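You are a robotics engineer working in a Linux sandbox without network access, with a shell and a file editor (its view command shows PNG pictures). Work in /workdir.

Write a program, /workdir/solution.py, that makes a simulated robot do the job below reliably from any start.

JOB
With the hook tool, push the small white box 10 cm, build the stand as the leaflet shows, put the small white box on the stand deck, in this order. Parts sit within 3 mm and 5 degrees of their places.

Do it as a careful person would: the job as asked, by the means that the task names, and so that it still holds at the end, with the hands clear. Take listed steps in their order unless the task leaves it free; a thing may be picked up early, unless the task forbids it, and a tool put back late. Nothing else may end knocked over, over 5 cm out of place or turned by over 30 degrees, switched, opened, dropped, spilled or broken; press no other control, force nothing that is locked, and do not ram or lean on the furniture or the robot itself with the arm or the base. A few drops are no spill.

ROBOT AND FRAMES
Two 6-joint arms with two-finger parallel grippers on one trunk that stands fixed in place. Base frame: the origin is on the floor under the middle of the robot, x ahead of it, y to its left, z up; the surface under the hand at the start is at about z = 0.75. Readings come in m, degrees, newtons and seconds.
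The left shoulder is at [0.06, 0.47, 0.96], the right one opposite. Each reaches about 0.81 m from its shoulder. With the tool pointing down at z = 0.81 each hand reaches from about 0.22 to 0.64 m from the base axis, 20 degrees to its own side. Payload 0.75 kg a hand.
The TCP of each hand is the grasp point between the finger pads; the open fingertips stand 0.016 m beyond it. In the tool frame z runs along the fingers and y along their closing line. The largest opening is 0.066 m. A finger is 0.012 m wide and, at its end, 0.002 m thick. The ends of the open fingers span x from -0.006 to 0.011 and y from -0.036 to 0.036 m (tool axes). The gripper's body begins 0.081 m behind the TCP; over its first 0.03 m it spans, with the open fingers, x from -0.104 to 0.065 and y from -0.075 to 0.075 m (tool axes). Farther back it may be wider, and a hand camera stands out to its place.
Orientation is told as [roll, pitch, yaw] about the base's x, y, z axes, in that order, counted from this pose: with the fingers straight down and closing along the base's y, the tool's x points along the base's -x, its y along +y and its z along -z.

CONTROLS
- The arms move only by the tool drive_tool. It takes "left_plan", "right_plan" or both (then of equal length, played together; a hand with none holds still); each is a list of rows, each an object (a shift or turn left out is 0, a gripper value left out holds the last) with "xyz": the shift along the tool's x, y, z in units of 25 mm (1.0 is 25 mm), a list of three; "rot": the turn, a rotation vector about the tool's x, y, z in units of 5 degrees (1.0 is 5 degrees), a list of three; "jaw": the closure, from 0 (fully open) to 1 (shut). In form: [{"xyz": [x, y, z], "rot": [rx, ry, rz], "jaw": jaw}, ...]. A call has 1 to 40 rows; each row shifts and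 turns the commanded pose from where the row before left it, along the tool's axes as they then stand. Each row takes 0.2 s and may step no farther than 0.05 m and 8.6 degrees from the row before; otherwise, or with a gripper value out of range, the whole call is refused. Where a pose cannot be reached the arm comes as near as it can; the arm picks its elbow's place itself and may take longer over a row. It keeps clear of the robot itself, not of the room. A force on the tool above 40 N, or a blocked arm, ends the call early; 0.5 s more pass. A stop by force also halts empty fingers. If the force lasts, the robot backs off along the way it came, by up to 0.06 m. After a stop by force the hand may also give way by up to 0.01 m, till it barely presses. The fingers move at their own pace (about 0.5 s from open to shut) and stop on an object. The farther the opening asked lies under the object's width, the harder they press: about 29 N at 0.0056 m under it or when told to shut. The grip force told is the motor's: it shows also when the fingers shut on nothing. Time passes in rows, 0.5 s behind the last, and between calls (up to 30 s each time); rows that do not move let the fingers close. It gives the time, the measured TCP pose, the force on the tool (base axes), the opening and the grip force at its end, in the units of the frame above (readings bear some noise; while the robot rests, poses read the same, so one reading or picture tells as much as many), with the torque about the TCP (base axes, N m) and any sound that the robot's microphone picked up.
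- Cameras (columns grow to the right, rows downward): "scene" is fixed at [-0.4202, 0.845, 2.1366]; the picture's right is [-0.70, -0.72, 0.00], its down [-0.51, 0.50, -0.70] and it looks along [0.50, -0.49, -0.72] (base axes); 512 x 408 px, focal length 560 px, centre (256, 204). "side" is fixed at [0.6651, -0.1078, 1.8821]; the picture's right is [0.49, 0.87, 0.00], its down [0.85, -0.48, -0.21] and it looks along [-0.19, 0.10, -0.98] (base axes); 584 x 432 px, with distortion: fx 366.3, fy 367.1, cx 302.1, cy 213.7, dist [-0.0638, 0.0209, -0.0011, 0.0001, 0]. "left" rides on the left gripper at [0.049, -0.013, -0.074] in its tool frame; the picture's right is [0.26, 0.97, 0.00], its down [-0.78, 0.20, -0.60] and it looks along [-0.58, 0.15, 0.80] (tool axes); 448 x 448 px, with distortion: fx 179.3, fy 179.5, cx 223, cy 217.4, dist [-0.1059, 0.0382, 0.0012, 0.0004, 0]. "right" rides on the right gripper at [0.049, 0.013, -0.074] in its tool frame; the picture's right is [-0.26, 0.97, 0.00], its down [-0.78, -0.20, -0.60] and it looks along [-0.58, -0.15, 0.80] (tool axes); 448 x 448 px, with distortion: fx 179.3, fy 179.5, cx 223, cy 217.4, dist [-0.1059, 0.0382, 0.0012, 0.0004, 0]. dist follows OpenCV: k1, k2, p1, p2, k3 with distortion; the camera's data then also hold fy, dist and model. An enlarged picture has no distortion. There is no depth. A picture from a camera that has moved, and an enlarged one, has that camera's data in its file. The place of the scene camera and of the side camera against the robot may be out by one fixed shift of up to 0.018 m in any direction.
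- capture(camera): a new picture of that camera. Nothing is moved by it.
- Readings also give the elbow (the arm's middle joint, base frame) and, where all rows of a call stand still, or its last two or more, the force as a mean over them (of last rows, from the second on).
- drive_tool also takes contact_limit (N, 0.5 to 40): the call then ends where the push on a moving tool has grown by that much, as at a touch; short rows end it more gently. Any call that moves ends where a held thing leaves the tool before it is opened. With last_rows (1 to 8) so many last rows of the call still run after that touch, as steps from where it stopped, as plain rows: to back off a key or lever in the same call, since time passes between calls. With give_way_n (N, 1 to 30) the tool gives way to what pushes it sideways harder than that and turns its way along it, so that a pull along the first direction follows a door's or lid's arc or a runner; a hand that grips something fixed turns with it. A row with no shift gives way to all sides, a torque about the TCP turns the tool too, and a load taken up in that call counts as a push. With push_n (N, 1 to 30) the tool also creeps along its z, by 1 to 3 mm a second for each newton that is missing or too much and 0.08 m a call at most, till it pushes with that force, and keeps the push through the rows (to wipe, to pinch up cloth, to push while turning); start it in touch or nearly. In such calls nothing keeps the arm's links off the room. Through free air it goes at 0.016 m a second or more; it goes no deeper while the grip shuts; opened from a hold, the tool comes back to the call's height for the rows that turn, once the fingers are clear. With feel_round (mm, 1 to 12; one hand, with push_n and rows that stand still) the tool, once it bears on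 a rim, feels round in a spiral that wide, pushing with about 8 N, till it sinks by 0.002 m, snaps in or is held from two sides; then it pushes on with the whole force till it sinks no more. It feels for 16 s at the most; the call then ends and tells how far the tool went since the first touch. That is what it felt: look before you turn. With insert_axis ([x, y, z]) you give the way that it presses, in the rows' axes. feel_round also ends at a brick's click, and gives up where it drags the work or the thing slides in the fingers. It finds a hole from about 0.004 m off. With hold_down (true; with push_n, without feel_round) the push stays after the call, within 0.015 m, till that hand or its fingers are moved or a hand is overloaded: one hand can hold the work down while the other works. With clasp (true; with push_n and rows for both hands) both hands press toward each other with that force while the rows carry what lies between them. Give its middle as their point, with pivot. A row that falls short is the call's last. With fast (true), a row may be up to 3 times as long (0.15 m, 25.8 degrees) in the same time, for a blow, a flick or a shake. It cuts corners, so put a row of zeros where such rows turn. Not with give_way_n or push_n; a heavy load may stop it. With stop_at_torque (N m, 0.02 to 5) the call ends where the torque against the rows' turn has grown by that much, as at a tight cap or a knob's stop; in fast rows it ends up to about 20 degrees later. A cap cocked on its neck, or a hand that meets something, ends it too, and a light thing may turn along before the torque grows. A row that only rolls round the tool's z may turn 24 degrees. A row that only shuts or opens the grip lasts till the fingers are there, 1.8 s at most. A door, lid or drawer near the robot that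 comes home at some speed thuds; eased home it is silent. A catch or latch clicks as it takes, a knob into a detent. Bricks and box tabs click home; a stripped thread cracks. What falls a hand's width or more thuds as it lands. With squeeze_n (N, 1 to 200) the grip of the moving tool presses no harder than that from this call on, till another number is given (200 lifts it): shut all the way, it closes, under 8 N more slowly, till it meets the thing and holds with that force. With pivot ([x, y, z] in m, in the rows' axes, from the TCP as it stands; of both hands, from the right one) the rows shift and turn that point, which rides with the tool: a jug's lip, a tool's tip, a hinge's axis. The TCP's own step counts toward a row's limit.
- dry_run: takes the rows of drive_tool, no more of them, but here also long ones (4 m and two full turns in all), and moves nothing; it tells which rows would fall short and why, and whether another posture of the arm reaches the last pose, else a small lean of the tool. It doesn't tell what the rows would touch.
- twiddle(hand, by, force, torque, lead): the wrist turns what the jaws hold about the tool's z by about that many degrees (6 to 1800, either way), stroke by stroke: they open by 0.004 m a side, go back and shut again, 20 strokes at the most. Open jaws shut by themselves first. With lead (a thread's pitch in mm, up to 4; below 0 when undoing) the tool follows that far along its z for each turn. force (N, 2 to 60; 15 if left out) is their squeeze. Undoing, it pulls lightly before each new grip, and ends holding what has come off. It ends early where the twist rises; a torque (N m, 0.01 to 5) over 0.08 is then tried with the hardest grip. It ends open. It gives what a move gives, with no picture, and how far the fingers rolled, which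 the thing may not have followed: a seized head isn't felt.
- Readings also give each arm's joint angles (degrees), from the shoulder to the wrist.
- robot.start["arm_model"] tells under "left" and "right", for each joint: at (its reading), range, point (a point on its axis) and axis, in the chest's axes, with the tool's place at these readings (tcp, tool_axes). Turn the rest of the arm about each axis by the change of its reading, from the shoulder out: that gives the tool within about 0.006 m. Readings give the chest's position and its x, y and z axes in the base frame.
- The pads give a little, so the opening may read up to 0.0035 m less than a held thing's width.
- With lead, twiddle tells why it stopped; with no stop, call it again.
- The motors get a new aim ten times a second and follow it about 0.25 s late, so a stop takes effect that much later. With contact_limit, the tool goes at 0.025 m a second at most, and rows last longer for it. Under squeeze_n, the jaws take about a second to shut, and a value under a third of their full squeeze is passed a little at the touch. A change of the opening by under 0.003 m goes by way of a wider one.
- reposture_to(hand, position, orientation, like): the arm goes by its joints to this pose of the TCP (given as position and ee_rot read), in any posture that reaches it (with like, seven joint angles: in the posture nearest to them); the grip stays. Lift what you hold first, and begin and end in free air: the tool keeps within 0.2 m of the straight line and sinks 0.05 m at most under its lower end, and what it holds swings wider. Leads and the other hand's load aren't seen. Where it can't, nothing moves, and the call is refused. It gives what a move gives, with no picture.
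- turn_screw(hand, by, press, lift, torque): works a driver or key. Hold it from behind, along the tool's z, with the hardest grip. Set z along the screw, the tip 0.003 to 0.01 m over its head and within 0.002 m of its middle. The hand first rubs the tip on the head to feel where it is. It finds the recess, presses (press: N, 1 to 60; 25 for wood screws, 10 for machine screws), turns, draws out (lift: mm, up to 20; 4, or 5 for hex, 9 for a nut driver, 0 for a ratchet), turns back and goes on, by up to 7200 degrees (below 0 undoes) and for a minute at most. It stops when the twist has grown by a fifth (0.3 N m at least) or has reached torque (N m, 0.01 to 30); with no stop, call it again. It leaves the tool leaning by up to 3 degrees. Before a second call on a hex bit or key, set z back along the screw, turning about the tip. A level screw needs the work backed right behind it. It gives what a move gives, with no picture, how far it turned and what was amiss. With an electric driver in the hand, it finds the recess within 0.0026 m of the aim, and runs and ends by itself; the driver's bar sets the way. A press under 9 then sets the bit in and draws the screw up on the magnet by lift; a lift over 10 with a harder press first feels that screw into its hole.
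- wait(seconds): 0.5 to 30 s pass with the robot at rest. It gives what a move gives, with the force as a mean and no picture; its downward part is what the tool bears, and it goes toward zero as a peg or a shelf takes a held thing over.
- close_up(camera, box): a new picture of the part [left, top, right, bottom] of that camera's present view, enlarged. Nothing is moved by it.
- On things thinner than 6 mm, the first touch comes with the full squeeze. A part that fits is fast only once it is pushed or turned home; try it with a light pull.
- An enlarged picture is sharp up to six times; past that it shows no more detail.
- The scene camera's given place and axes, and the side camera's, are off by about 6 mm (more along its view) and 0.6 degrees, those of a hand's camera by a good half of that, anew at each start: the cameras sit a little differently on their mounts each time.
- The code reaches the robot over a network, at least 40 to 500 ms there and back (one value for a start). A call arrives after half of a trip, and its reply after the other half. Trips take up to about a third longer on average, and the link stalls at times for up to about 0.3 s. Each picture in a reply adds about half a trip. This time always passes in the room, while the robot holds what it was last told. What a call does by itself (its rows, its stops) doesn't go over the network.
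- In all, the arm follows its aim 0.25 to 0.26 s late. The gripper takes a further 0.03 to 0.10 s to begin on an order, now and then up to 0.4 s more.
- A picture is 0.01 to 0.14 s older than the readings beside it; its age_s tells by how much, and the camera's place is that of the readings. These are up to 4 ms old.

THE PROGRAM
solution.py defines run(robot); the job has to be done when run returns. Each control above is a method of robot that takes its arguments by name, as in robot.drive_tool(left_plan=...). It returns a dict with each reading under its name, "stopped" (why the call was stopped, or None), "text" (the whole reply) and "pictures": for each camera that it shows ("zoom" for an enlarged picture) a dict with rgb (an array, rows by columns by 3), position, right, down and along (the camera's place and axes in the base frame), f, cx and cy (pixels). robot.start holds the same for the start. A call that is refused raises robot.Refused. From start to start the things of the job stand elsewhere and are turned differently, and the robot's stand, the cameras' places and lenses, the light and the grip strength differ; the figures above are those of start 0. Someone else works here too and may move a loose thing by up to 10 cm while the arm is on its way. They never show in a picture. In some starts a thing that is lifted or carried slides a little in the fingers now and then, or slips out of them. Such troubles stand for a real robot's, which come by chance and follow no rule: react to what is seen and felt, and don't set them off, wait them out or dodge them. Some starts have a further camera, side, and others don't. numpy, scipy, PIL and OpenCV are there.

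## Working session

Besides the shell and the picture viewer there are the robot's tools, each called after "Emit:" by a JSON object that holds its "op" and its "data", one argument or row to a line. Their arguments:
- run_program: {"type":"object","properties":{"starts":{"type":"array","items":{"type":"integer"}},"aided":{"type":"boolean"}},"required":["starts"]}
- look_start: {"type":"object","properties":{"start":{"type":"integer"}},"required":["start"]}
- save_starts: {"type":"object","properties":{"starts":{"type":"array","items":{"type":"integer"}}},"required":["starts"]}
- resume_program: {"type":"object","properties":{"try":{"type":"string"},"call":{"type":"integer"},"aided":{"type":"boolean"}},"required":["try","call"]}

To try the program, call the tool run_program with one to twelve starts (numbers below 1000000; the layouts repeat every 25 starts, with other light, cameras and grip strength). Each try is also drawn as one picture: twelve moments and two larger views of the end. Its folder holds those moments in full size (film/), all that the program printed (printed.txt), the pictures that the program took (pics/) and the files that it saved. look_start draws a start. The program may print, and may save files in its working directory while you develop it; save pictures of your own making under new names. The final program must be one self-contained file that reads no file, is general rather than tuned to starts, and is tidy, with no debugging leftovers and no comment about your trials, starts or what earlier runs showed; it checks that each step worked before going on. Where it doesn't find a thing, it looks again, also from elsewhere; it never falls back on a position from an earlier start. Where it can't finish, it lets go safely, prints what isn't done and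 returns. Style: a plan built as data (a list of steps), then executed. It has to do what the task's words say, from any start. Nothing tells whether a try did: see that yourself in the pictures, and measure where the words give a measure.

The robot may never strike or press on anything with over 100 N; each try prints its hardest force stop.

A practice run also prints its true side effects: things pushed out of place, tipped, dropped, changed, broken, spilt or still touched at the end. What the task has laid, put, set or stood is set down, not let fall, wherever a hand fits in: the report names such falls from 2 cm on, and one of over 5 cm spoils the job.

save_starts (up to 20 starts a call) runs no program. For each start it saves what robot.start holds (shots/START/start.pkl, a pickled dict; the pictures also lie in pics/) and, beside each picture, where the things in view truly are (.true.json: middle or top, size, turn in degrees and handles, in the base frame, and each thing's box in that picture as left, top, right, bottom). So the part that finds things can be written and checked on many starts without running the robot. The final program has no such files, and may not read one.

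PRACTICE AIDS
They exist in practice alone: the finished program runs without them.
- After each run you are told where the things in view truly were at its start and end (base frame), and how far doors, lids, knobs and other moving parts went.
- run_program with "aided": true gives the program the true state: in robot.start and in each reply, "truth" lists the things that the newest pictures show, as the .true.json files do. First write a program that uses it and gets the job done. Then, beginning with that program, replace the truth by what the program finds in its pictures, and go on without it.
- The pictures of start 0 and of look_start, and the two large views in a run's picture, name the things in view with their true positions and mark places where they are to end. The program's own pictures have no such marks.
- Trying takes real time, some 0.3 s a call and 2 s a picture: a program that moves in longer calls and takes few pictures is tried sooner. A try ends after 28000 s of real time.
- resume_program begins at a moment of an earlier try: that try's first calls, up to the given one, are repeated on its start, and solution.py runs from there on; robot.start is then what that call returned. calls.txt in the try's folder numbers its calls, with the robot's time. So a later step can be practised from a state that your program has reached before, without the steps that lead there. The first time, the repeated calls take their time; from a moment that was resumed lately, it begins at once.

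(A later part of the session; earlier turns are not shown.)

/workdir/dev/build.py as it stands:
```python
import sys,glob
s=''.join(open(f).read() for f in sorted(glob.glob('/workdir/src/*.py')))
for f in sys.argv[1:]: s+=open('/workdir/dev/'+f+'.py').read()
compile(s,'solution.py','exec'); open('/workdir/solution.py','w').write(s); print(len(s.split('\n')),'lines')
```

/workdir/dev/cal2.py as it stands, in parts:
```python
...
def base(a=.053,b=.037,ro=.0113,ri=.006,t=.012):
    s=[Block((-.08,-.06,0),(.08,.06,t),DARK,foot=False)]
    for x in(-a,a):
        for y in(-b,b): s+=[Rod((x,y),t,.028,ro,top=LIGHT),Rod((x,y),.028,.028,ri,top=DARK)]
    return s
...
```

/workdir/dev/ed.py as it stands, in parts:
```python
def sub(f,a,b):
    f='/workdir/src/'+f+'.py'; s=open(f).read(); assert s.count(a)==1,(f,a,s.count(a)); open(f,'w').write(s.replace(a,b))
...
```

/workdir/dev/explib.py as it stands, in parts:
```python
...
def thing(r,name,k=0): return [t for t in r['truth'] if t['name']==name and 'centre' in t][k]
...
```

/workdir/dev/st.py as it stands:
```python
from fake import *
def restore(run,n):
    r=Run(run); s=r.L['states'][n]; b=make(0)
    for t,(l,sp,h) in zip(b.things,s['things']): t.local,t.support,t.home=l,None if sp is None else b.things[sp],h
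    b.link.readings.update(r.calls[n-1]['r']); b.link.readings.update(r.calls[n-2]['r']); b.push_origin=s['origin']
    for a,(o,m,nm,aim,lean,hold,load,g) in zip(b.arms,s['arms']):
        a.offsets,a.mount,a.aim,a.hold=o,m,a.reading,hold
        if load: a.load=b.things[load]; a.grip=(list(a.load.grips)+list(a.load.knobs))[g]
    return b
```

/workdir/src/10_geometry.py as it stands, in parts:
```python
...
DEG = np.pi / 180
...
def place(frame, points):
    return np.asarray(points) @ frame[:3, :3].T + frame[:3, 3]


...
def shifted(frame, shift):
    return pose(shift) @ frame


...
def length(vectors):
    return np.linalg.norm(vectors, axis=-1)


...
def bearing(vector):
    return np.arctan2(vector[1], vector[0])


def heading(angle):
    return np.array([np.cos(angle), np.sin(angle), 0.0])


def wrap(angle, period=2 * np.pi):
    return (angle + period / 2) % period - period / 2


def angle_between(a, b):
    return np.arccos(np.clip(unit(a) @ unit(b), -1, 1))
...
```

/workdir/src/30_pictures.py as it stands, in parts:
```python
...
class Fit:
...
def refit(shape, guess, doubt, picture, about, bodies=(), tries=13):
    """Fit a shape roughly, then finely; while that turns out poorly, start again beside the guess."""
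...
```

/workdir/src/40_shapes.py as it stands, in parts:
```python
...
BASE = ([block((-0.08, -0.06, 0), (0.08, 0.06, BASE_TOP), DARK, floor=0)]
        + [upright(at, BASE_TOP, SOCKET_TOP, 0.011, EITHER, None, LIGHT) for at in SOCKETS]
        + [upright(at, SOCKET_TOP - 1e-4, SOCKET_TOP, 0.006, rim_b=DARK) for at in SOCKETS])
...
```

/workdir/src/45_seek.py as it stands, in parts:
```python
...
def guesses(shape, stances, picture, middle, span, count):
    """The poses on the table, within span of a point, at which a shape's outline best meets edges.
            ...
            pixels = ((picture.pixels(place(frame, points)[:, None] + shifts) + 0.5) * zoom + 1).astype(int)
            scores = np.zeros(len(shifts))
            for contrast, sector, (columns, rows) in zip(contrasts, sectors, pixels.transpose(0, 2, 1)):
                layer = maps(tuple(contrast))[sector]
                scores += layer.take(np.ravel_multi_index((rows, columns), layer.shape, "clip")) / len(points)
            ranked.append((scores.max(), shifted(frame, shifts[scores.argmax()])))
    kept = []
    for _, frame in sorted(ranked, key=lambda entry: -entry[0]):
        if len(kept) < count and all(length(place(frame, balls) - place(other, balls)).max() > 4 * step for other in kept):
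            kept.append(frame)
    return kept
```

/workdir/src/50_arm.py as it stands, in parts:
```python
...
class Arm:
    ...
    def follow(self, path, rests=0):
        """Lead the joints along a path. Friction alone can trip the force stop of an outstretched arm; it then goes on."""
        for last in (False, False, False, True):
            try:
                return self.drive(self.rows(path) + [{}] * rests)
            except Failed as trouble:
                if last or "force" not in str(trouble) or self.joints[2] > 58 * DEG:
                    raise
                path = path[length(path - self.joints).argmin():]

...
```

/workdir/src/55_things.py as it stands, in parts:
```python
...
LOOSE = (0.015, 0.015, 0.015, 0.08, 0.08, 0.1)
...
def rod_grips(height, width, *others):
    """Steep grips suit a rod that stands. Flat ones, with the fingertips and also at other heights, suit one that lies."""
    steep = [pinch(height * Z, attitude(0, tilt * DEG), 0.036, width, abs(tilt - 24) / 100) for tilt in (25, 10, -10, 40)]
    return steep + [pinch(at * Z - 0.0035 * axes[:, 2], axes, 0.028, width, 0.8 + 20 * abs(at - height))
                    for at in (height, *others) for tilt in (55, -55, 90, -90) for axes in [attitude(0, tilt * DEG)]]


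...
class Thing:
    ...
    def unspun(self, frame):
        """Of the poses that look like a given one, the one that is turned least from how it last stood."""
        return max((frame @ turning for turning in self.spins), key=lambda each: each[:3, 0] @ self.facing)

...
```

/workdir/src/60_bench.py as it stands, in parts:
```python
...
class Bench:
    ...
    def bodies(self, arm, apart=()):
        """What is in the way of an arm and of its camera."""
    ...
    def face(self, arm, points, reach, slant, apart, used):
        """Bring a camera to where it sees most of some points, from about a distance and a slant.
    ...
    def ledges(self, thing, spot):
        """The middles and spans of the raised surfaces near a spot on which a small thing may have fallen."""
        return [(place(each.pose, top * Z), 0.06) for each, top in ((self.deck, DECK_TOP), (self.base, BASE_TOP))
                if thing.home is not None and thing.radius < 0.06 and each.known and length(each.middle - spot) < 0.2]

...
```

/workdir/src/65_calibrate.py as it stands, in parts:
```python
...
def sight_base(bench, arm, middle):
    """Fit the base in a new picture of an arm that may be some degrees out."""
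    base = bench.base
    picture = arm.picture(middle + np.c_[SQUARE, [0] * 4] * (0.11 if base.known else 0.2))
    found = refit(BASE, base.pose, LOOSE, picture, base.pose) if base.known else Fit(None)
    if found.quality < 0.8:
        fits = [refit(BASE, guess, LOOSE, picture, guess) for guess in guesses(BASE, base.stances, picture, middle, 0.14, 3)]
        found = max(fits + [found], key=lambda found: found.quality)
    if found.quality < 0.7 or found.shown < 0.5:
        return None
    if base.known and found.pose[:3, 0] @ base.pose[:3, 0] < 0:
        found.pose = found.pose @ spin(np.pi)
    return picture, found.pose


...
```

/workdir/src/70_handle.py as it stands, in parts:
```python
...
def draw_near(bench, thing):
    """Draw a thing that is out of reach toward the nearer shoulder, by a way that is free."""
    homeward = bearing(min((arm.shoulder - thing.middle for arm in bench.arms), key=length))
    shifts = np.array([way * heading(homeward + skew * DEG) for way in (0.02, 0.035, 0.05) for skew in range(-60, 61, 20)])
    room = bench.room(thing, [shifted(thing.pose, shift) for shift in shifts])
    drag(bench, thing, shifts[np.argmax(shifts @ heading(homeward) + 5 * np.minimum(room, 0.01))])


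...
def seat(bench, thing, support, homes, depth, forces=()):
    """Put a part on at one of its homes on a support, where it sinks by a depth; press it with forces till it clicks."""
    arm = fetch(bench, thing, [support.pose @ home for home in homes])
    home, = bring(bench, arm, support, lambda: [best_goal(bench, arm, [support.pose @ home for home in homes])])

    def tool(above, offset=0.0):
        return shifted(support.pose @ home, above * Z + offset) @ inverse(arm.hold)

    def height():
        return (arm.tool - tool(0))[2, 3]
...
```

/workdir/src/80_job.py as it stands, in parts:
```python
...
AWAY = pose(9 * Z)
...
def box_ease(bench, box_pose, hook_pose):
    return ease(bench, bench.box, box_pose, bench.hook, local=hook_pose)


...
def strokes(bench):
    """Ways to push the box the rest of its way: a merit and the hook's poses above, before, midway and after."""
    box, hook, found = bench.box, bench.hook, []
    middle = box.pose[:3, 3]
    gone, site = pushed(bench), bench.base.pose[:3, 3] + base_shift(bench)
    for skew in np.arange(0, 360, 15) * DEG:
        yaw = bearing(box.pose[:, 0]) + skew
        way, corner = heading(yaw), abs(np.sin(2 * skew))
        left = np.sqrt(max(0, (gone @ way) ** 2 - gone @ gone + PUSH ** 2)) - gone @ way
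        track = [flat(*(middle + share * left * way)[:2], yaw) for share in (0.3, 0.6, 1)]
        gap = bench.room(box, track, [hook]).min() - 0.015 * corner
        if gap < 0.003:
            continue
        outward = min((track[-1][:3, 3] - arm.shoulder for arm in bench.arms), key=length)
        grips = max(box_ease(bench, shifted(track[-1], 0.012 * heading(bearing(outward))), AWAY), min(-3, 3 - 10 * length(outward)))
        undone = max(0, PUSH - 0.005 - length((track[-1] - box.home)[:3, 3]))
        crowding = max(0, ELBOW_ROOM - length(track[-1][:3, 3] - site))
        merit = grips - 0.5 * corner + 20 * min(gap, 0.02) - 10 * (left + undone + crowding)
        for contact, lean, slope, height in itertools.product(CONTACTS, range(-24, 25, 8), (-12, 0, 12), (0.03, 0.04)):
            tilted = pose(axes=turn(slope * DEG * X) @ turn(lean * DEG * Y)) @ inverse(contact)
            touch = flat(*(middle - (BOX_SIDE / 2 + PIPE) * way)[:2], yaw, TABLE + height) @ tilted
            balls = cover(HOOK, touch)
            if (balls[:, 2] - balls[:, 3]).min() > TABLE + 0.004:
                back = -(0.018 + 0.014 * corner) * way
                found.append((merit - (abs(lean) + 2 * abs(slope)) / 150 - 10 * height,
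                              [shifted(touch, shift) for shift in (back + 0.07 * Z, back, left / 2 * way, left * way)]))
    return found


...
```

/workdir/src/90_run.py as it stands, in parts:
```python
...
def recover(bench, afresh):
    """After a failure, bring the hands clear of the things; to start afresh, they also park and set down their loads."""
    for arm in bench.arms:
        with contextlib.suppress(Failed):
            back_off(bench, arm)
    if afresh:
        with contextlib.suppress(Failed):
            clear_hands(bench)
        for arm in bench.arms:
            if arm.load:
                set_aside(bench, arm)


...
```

```bash
cd /workdir; cat src/60_bench.py; sed -n 1,30p src/10_geometry.py
```

```text
# ---------------------------------------------------------------- the bench: free ways and looks

SURE, LIKELY = 0.62, 0.5
OVER_GEAR = TABLE + 0.09
TRUNK = [block((0.06, -0.6, 0.775), (0.186, 0.6, 0.837))] + [upright((0.06, y), 0.8, 1.0, 0.09) for y in (-0.47, 0.47)]
FIRST_JOINTS = [(0,) * 6, (1, 0, 0, 0, 0, 0), (0, 1, 1, 1, 1, 1), (1, 1, 1, 0, 0, 0), (0, 0, 0, 1, 1, 1)]
SPOTS = [np.array([x, y, TABLE]) for x in (0.27, 0.5, 0.73) for y in (-0.5, -0.25, 0, 0.25, 0.5)]


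class Bench:
    """The two arms and all that is known of the things on the table."""

    def __init__(self, robot):
        self.link = Link(robot)
        self.arms = self.left, self.right = Arm(self.link, "left"), Arm(self.link, "right")
        self.base = Thing("base", BASE, (0.45, 0.04), 2, knobs=knob_grips(SOCKETS, SOCKET_TOP - 0.004, 0.021))
        self.box = Thing("box", BOX, (0.66, 0.3), 4, RESTING, BOX_GRIPS, squeeze=11)
        self.hook = Thing("hook", HOOK, (0.7, 0.28), 1, LARGE, HOOK_GRIPS, 0.021, knobs=HOOK_KNOBS)
        self.deck = Thing("deck", DECK, (0.48, -0.3), 1, LOOSE, DECK_GRIPS, 0.01,
                          knobs=knob_grips(PINS.values(), PIN_TOP + 0.001, 0.005))
        self.legs = [Thing("leg", LEG, (0.4, 0.4), ROUND, STANDING, rod_grips(0.047, 0.0166, 0.062, 0.028), 0.005)
                     for _ in SOCKETS]
        self.posts = {colour: Thing(f"{colour} post", post_shape(colour), (0.32, -0.24), ROUND, STANDING,
                                    rod_grips(body - 0.004, 0.0148, body + 0.013), 0.002, colour=colour)
                      for colour, body in POST_BODIES.items()}
        self.trays = [Thing("tray", LEG_TRAY, (0.38, 0.38), 2), Thing("tray", TRAY, (0.38, -0.38), 2)]
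        self.leaflet = Thing("leaflet", LEAFLET, (0.72, -0.24), 1, LARGE)
        self.things = [self.base, self.trays[0], *self.legs, self.box, self.hook,
                       self.leaflet, self.deck, self.trays[1], *self.posts.values()]
        self.push_origin = None

    @property
    def floor(self):
        """The height over which the hands travel; it lies higher while some thing could be anywhere."""
        return TABLE if all(thing.known for thing in self.things) else OVER_GEAR

    @property
    def field(self):
        """Two corners of the part of the table that the job's things take up; beyond lie its edge and other gear."""
        points = np.vstack([cover(thing.shape, thing.home)[:, :2] for thing in self.things])
        return points.min(0) - (0, 0.02), points.max(0) + (0.04, 0.05)

    def headroom(self, balls):
        """How far each set of balls is from the gear that may stand beyond the field."""
        low, high = self.field
        inside = np.minimum(balls[..., 1] - low[1], (high - balls[..., :2]).min(-1))
        return np.maximum(balls[..., 2] - balls[..., 3] - OVER_GEAR, inside + 0.02).min(-1)

    def other(self, arm):
        return self.right if arm is self.left else self.left

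    def holder(self, thing):
        return next((arm for arm in self.arms if arm.load is thing), None)

    def bodies(self, arm, apart=()):
        """What is in the way of an arm and of its camera."""
        other = self.other(arm)
        if other.load:
            other.load.pose = other.tool @ other.hold
        bodies = [(thing.shape, thing.pose) for thing in self.things
                  if thing.known and thing not in (arm.load, *apart) and not thing.stands_on(arm.load)]
        berth = [Balls(other.balls(other.joints) + (0, 0, 0, 0.025))] * (other not in apart)
        return bodies + [([solid], pose()) for solid in TRUNK + berth]

    def gaps(self, arm, path, apart=(), opening=None, floor=TABLE):
        """The gaps from an arm and its load to each body, to the table and to other gear, at each set of joint angles."""
        balls, gear = np.array([arm.balls(joints, opening) for joints in path]), np.full(len(path), np.inf)
        if arm.load and arm.load not in apart:
            load = np.array([cover(arm.load.shape, arm.forward(joints) @ arm.hold) for joints in path])
            balls, gear = np.hstack([balls, load]), self.headroom(load)
        return np.c_[gaps_to(balls, self.bodies(arm, apart)), (balls[..., 2] - balls[..., 3]).min(1) - floor, gear]

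    def room(self, thing, frames, apart=()):
        """The gap from a thing to the nearest other thing or to the border of the field, at each of some poses."""
        bodies = [(other.shape, other.pose) for other in self.things
                  if other.known and other not in (thing, *apart) and not other.stands_on(thing)]
        balls = np.array([cover(thing.shape, frame) for frame in frames])
        gaps, (low, high) = gaps_to(balls, bodies + [(TRUNK, pose(0.01 * X))]), self.field
        return np.c_[gaps, balls[..., :2].mean(1) - low, high - balls[..., :2].max(1)].min(1)

    def route(self, arm, tool):
        """A path of the joints to a pose, as high over the things as it takes to clear them; None if there is none.

        Where the direct ones are tight, the waist or the wrist turns before or after the other joints.
        """
        ends, routes = (arm.joints, arm.backward(tool)), []
        for first, height in itertools.product(FIRST_JOINTS, (0, 0.87, 0.92, 0.97, 1.03, 1.12)):
            up, over = (arm.raised(joints, height) for joints in ends)
            corners = np.array([ends[0], up, np.where(first, over, up), over, ends[1]])
            marks = np.r_[0, np.cumsum(length(np.diff(corners, axis=0) * (1, 1, 0.8, 0.5, 0.5, 0.5)) + 1e-9)]
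            gone = marks[-1] * eased(2 + int(marks[-1] / (2.8 * DEG if arm.load else 4.2 * DEG)))
            path = np.array([np.interp(gone, marks, column) for column in corners.T]).T
            gaps = self.gaps(arm, path, floor=self.floor).min(1)
            wanted = np.minimum(0.03, min(gaps[0], gaps[-1], 0.02) - 0.003 + 0.1 * np.minimum(gone, marks[-1] - gone))
            routes.append(((gaps - wanted).min(), gaps.min(), path))
            if routes[-1][0] > 0:
                break
        _, gap, path = max(routes, key=lambda route: route[0])
        return path if gap > min(0.003, gaps[0] - 0.001) else None

    def go(self, arm, tool, detour=True):
        """Move a hand to a pose by a free way, if need be by way of its parking place."""
        path = self.route(arm, tool)
        if path is None and detour:
            self.park(arm)
            path = self.route(arm, tool)
        if path is None:
            raise Failed(f"the {arm.side} arm has no free way")
        arm.trim = np.zeros(3)
        arm.follow(path)
        arm.anchor()

    def park(self, arm):
        """Take a hand out of the way, without tilting its load."""
        axes = turn(-arm.joints[0] * Z) @ arm.tool[:3, :3] if arm.load else attitude(0, 10 * DEG)
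        rest = pose(np.array([0.36 if arm.load else 0.27, 0.46 * arm.sign, 1.04]) + HAND * axes[:, 2] * (1, 1, 0), axes)
        if length(arm.tool[:3, 3] - rest[:3, 3]) > 0.06:
            self.go(arm, rest, detour=False)

    def viewpoints(self, arm, point, reach):
        """Joint angles at which the camera faces a point from a distance, with room round the hand."""
        tools = []
        for yaw, tilt, roll in itertools.product(range(-90, 91, 30), range(-15, 61, 15), (-25, 0, 25)):
            axes = attitude(bearing(point - arm.shoulder) + yaw * DEG, tilt * DEG, roll * DEG)
            sight = arm.mount[:3, 3] + reach * unit(np.array([-0.15, 0.1 * arm.sign, 1]))
            tools.append(pose(point - axes @ sight, axes))
        views = [arm.backward(tool) for tool in tools if arm.leeway(tool) > 4 * DEG]
        gaps = self.gaps(arm, views, floor=self.floor).min(1) if views else []
        return [view for view, gap in zip(views, gaps) if gap > 0.025]

    def face(self, arm, points, reach, slant, apart, used):
        """Bring a camera to where it sees most of some points, from about a distance and a slant.

        It shuns the directions of the eyes in used, and adds its own. Tells whether there is such a place.
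        """
        middle, bodies = points.mean(0), self.bodies(arm, apart)
        points = points[::1 + len(points) // 40]
        views = []
        for farther in (0, 0.06, 0.12, 0.2, 0.3, 0.4):
            if len(views) < 25:
                views += self.viewpoints(arm, middle, reach + farther)
        if not views:
            return False
        tools = [arm.forward(view) for view in views]
        eyes = np.array([place(tool, arm.mount[:3, 3]) for tool in tools])
        costs = (abs(np.arccos(unit(eyes - middle)[:, 2]) - slant) + 2 * length(eyes - middle)
                 + 0.12 * length(views - arm.joints)
                 + sum(0.6 * (unit(eyes - middle) @ unit(eye - middle) > np.cos(25 * DEG)) for eye in used))
        blinds = finger_blinds(arm.opening)
        ranked = sorted(np.argsort(costs)[:25],
                        key=lambda k: costs[k] + 2.5 * hidden(points, eyes[k], bodies + [(blinds, tools[k])]).mean())
        for index in ranked:
            if self.route(arm, tools[index]) is not None:
                if length(views[index] - arm.joints) > 3 * DEG:
                    self.go(arm, tools[index])
                used.append(eyes[index])
                return True
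        return False

    def sight(self, arm, thing, guess=None):
        """Fit a thing in an enlarged picture from where the arm stands; tells whether it is there."""
        guess = thing.pose if guess is None else guess
        picture = arm.picture(surround(thing.shape, guess, 0.015))
        held = [(arm.load.shape, arm.tool @ arm.hold)] if arm.load else []
        found = thing.seen(guess, picture, self.bodies(arm, [thing]) + held)
        moved = length(place(found.pose, thing.centre) - place(guess, thing.centre))
        there = found.quality >= (SURE if moved > 0.003 or not thing.known else LIKELY)
        if there:
            thing.pose, thing.picture = found.pose, picture
        return there

    def looker(self, point):
        """The free arm that is nearer to a point; the other one makes way, unless it has a load."""
        arm = min(self.arms, key=lambda arm: length(point - arm.shoulder) + 0.3 * length(point - arm.tool[:3, 3])
                  + bool(arm.load))
        if not self.other(arm).load:
            self.park(self.other(arm))
        return arm

    def view(self, thing, guess, used):
        """Go and see whether a thing is about at a pose."""
        arm = self.looker(place(guess, thing.centre))
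        return (self.face(arm, cover(thing.shape, guess)[:, :3], 0.16 + thing.radius, thing.slant, [thing], used)
                and self.sight(arm, thing, guess))

    def seek(self, thing, spot, used):
        """Go and search round a spot; returns the poses at which a thing seems to be."""
        arm, span = self.looker(spot), 0.15
        ring = spot + span * np.array([heading(angle * DEG) for angle in range(0, 360, 30)])
        if not self.face(arm, np.vstack([ring, (ring + spot) / 2]), 0.3 + thing.radius / 2, thing.slant, self.things, used):
            return []
        picture = arm.picture(np.vstack([ring + (ring - spot) * 4 * thing.radius, ring + thing.radius * Z]))
        bodies, poses = self.bodies(arm, [thing]), []
        twins = [body for body in bodies if body[0] is thing.shape]
        for (middle, reach), (stance, fold) in itertools.product(self.ledges(thing, spot) + [(spot, span)], thing.stances):
            stances = [(shifted(stance, (middle[2] - TABLE) * Z), fold)]
            fits = [thing.seen(guess, picture, bodies, tries=1)
                    for guess in guesses(thing.shape, stances, picture, middle, reach, 8)
                    if all(distance(place(guess, thing.centre), *twin) > 0.005 for twin in twins)]
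            fits.sort(key=lambda found: -found.quality)
            poses += [thing.unspun(found.pose) for found in fits[:1] if found.quality > (0.42 if thing.colour else 0.55)]
        return poses

    def ledges(self, thing, spot):
        """The middles and spans of the raised surfaces near a spot on which a small thing may have fallen."""
        return [(place(each.pose, top * Z), 0.06) for each, top in ((self.deck, DECK_TOP), (self.base, BASE_TOP))
                if thing.home is not None and thing.radius < 0.06 and each.known and length(each.middle - spot) < 0.2]

    def confirm(self, thing):
        """See whether a thing is still about where it was: past a load, else from one or two sides."""
        used = []
        return thing.known and (any(self.sight(arm, thing) for arm in self.arms if arm.load)
                                or any(self.view(thing, thing.pose, used) for _ in range(2)))

    def look(self, thing):
        """Bring a thing's pose up to date: look where it was, then round there, then all over the table."""
        if self.confirm(thing):
            return
        if thing.support:
            self.look(thing.support)
            if self.confirm(thing):
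                return
        last, used = np.r_[thing.middle[:2], TABLE], []
        thing.lose()
        for arm in self.arms:
            if arm.load:
                self.park(arm)
        spots = [last] + sorted(SPOTS, key=lambda spot: length(spot - last))
        for index, spot in enumerate(spots[:10] + spots):
            thing.fallen |= index >= 10 and bool(thing.grips)
            if any(self.view(thing, guess, used[-1:]) for guess in self.seek(thing, spot, used)):
                return
        raise Failed(f"the {thing.name} is nowhere to be seen")
"""Push the white box with the hook, build the stand of the leaflet and put the box on it.

Things are found by fitting solid models to the pictures of the hand cameras. The same pictures
calibrate the arms, so all poses below are true ones in the base frame, as 4 x 4 matrices.
"""
import contextlib
import copy
import functools
import itertools
import re
from dataclasses import dataclass, replace

import cv2
import numpy as np
from scipy.spatial.transform import Rotation

DEG = np.pi / 180
TABLE = 0.75
X, Y, Z = np.eye(3)


class Failed(Exception):
    """An action did not have its effect."""


# ---------------------------------------------------------------- geometry

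def pose(position=(0, 0, 0), axes=None):
    frame = np.eye(4)
    frame[:3, 3] = position
```

```bash
cd /workdir; cat dev/ed.py; cat > /tmp/e.py <<'EOF'
from ed import *
sub('10_geometry','''def wrap(angle, period=2 * np.pi):
    return (angle + period / 2) % period - period / 2


''','')
sub('45_seek','''        if len(kept) < count and all(length(place(frame, balls) - place(other, balls)).max() > 4 * step for other in kept):
''','''        if len(kept) < count and all(length(place(frame, balls) - place(other, balls)).max() > 4 * step
                                     for other in kept):
''')
sub('50_arm','"""Lead the joints along a path. Friction alone can trip the force stop of an outstretched arm; it then goes on."""',
 '"""Lead the joints along a path; an outstretched arm, whose friction can trip the force stop, then goes on."""')
sub('55_things','"""Steep grips suit a rod that stands. Flat ones, with the fingertips and also at other heights, suit one that lies."""',
 '"""Steep grips suit a standing rod; flat ones, with the fingertips and also at other heights, suit a lying one."""')
sub('55_things','''abs(tilt - 24) / 100) for tilt in (25, 10, -10, 40)]''','''abs(tilt - 24) / 100)
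             for tilt in (25, 10, -10, 40)]''')
sub('60_bench','"""The gaps from an arm and its load to each body, to the table and to other gear, at each set of joint angles."""',
 '"""The gaps from an arm and its load to each body, the table and other gear, at each set of joint angles."""')
sub('60_bench','''        if not self.face(arm, np.vstack([ring, (ring + spot) / 2]), 0.3 + thing.radius / 2, thing.slant, self.things, used):
''','''        disc = np.vstack([ring, (ring + spot) / 2])
        if not self.face(arm, disc, 0.3 + thing.radius / 2, thing.slant, self.things, used):
''')
sub('60_bench','''        bodies, poses = self.bodies(arm, [thing]), []
''','''        bodies, areas, poses = self.bodies(arm, [thing]), self.ledges(thing, spot) + [(spot, span)], []
''')
sub('60_bench','itertools.product(self.ledges(thing, spot) + [(spot, span)], thing.stances)','itertools.product(areas, thing.stances)')
sub('60_bench','''            fits.sort(key=lambda found: -found.quality)
            poses += [thing.unspun(found.pose) for found in fits[:1] if found.quality > (0.42 if thing.colour else 0.55)]
''','''            best = max(fits, key=lambda found: found.quality, default=Fit(None))
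            if best.quality > (0.42 if thing.colour else 0.55):
                poses.append(thing.unspun(best.pose))
''')
sub('65_calibrate','''        fits = [refit(BASE, guess, LOOSE, picture, guess) for guess in guesses(BASE, base.stances, picture, middle, 0.14, 3)]
''','''        fits = [refit(BASE, guess, LOOSE, picture, guess)
                for guess in guesses(BASE, base.stances, picture, middle, 0.14, 3)]
''')
sub('70_handle','''    shifts = np.array([way * heading(homeward + skew * DEG) for way in (0.02, 0.035, 0.05) for skew in range(-60, 61, 20)])
''','''    shifts = np.array([way * heading(homeward + skew * DEG)
                       for way in (0.02, 0.035, 0.05) for skew in range(-60, 61, 20)])
''')
sub('70_handle','"""Put a part on at one of its homes on a support, where it sinks by a depth; press it with forces till it clicks."""',
 '"""Put a part at one of its homes on a support, where it sinks by a depth; press it with forces till it clicks."""')
sub('80_job','''        grips = max(box_ease(bench, shifted(track[-1], 0.012 * heading(bearing(outward))), AWAY), min(-3, 3 - 10 * length(outward)))
''','''        overshot = shifted(track[-1], 0.012 * heading(bearing(outward)))
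        grips = max(box_ease(bench, overshot, AWAY), min(-3, 3 - 10 * length(outward)))
''')
sub('90_run','"""After a failure, bring the hands clear of the things; to start afresh, they also park and set down their loads."""',
 '"""After a failure, bring the hands clear of the things; to start afresh, also park them and set loads down."""')
EOF
cd dev; PYTHONPATH=. python /tmp/e.py; cd ..; awk 'length>120 {print FILENAME": "$0}' src/*.py; grep -n "class Fit" -A12 src/30_pictures.py; grep -n "wrap(" dev/tail.py dev/full.py dev/fake.py dev/lib.py dev/st.py; python dev/build.py; time python dev/fake.py 12 | tail -5
```

```text
def sub(f,a,b):
    f='/workdir/src/'+f+'.py'; s=open(f).read(); assert s.count(a)==1,(f,a,s.count(a)); open(f,'w').write(s.replace(a,b))
def span(f,a,b,new):
    f='/workdir/src/'+f+'.py'; s=open(f).read(); i=s.index(a); j=s.index(b,i) if b else len(s); open(f,'w').write(s[:i]+new+s[j:])
63:class Fit:
64-    pose: np.ndarray
65-    quality: float = 0.0
66-    shown: float = 0.0
67-    hits: int = 0
68-
69-
70-def fit(shape, guess, doubt, pictures, reach=0.004, about=None, bodies=()):
71-    """Move a shape from a guess till its outline lies on the edges in the pictures.
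72-
73-    doubt holds the guess's deviations along and round the axes of the frame about (the shape's
74-    own if left out); edges are sought reach metres wide. The quality is the share of the visible
75-    outline that ends on an edge.
2050 lines
12 42s rows 2223 hook:l41/12>8 base:r207/24>25 leg:l0/31>21 leg:l0/31>20 leg:l1/25>30 leg:l1/26>29 deck:r22/32>35 red :r0/27>26 gree:r0/26>25 blue:r10/25>18 blue:r4/34>23 box:l0/20>22 hook:l13/10>15
real	0m42.888s
user	0m45.290s
sys	0m0.144s
```

```bash
cd /workdir; rm -rf bak/src_027; cp -r src bak/src_027; python dev/build.py tail full; df -h /workdir | tail -1
```

```text
2156 lines
/dev/vda        252G  5.8G   76G   8% /
```

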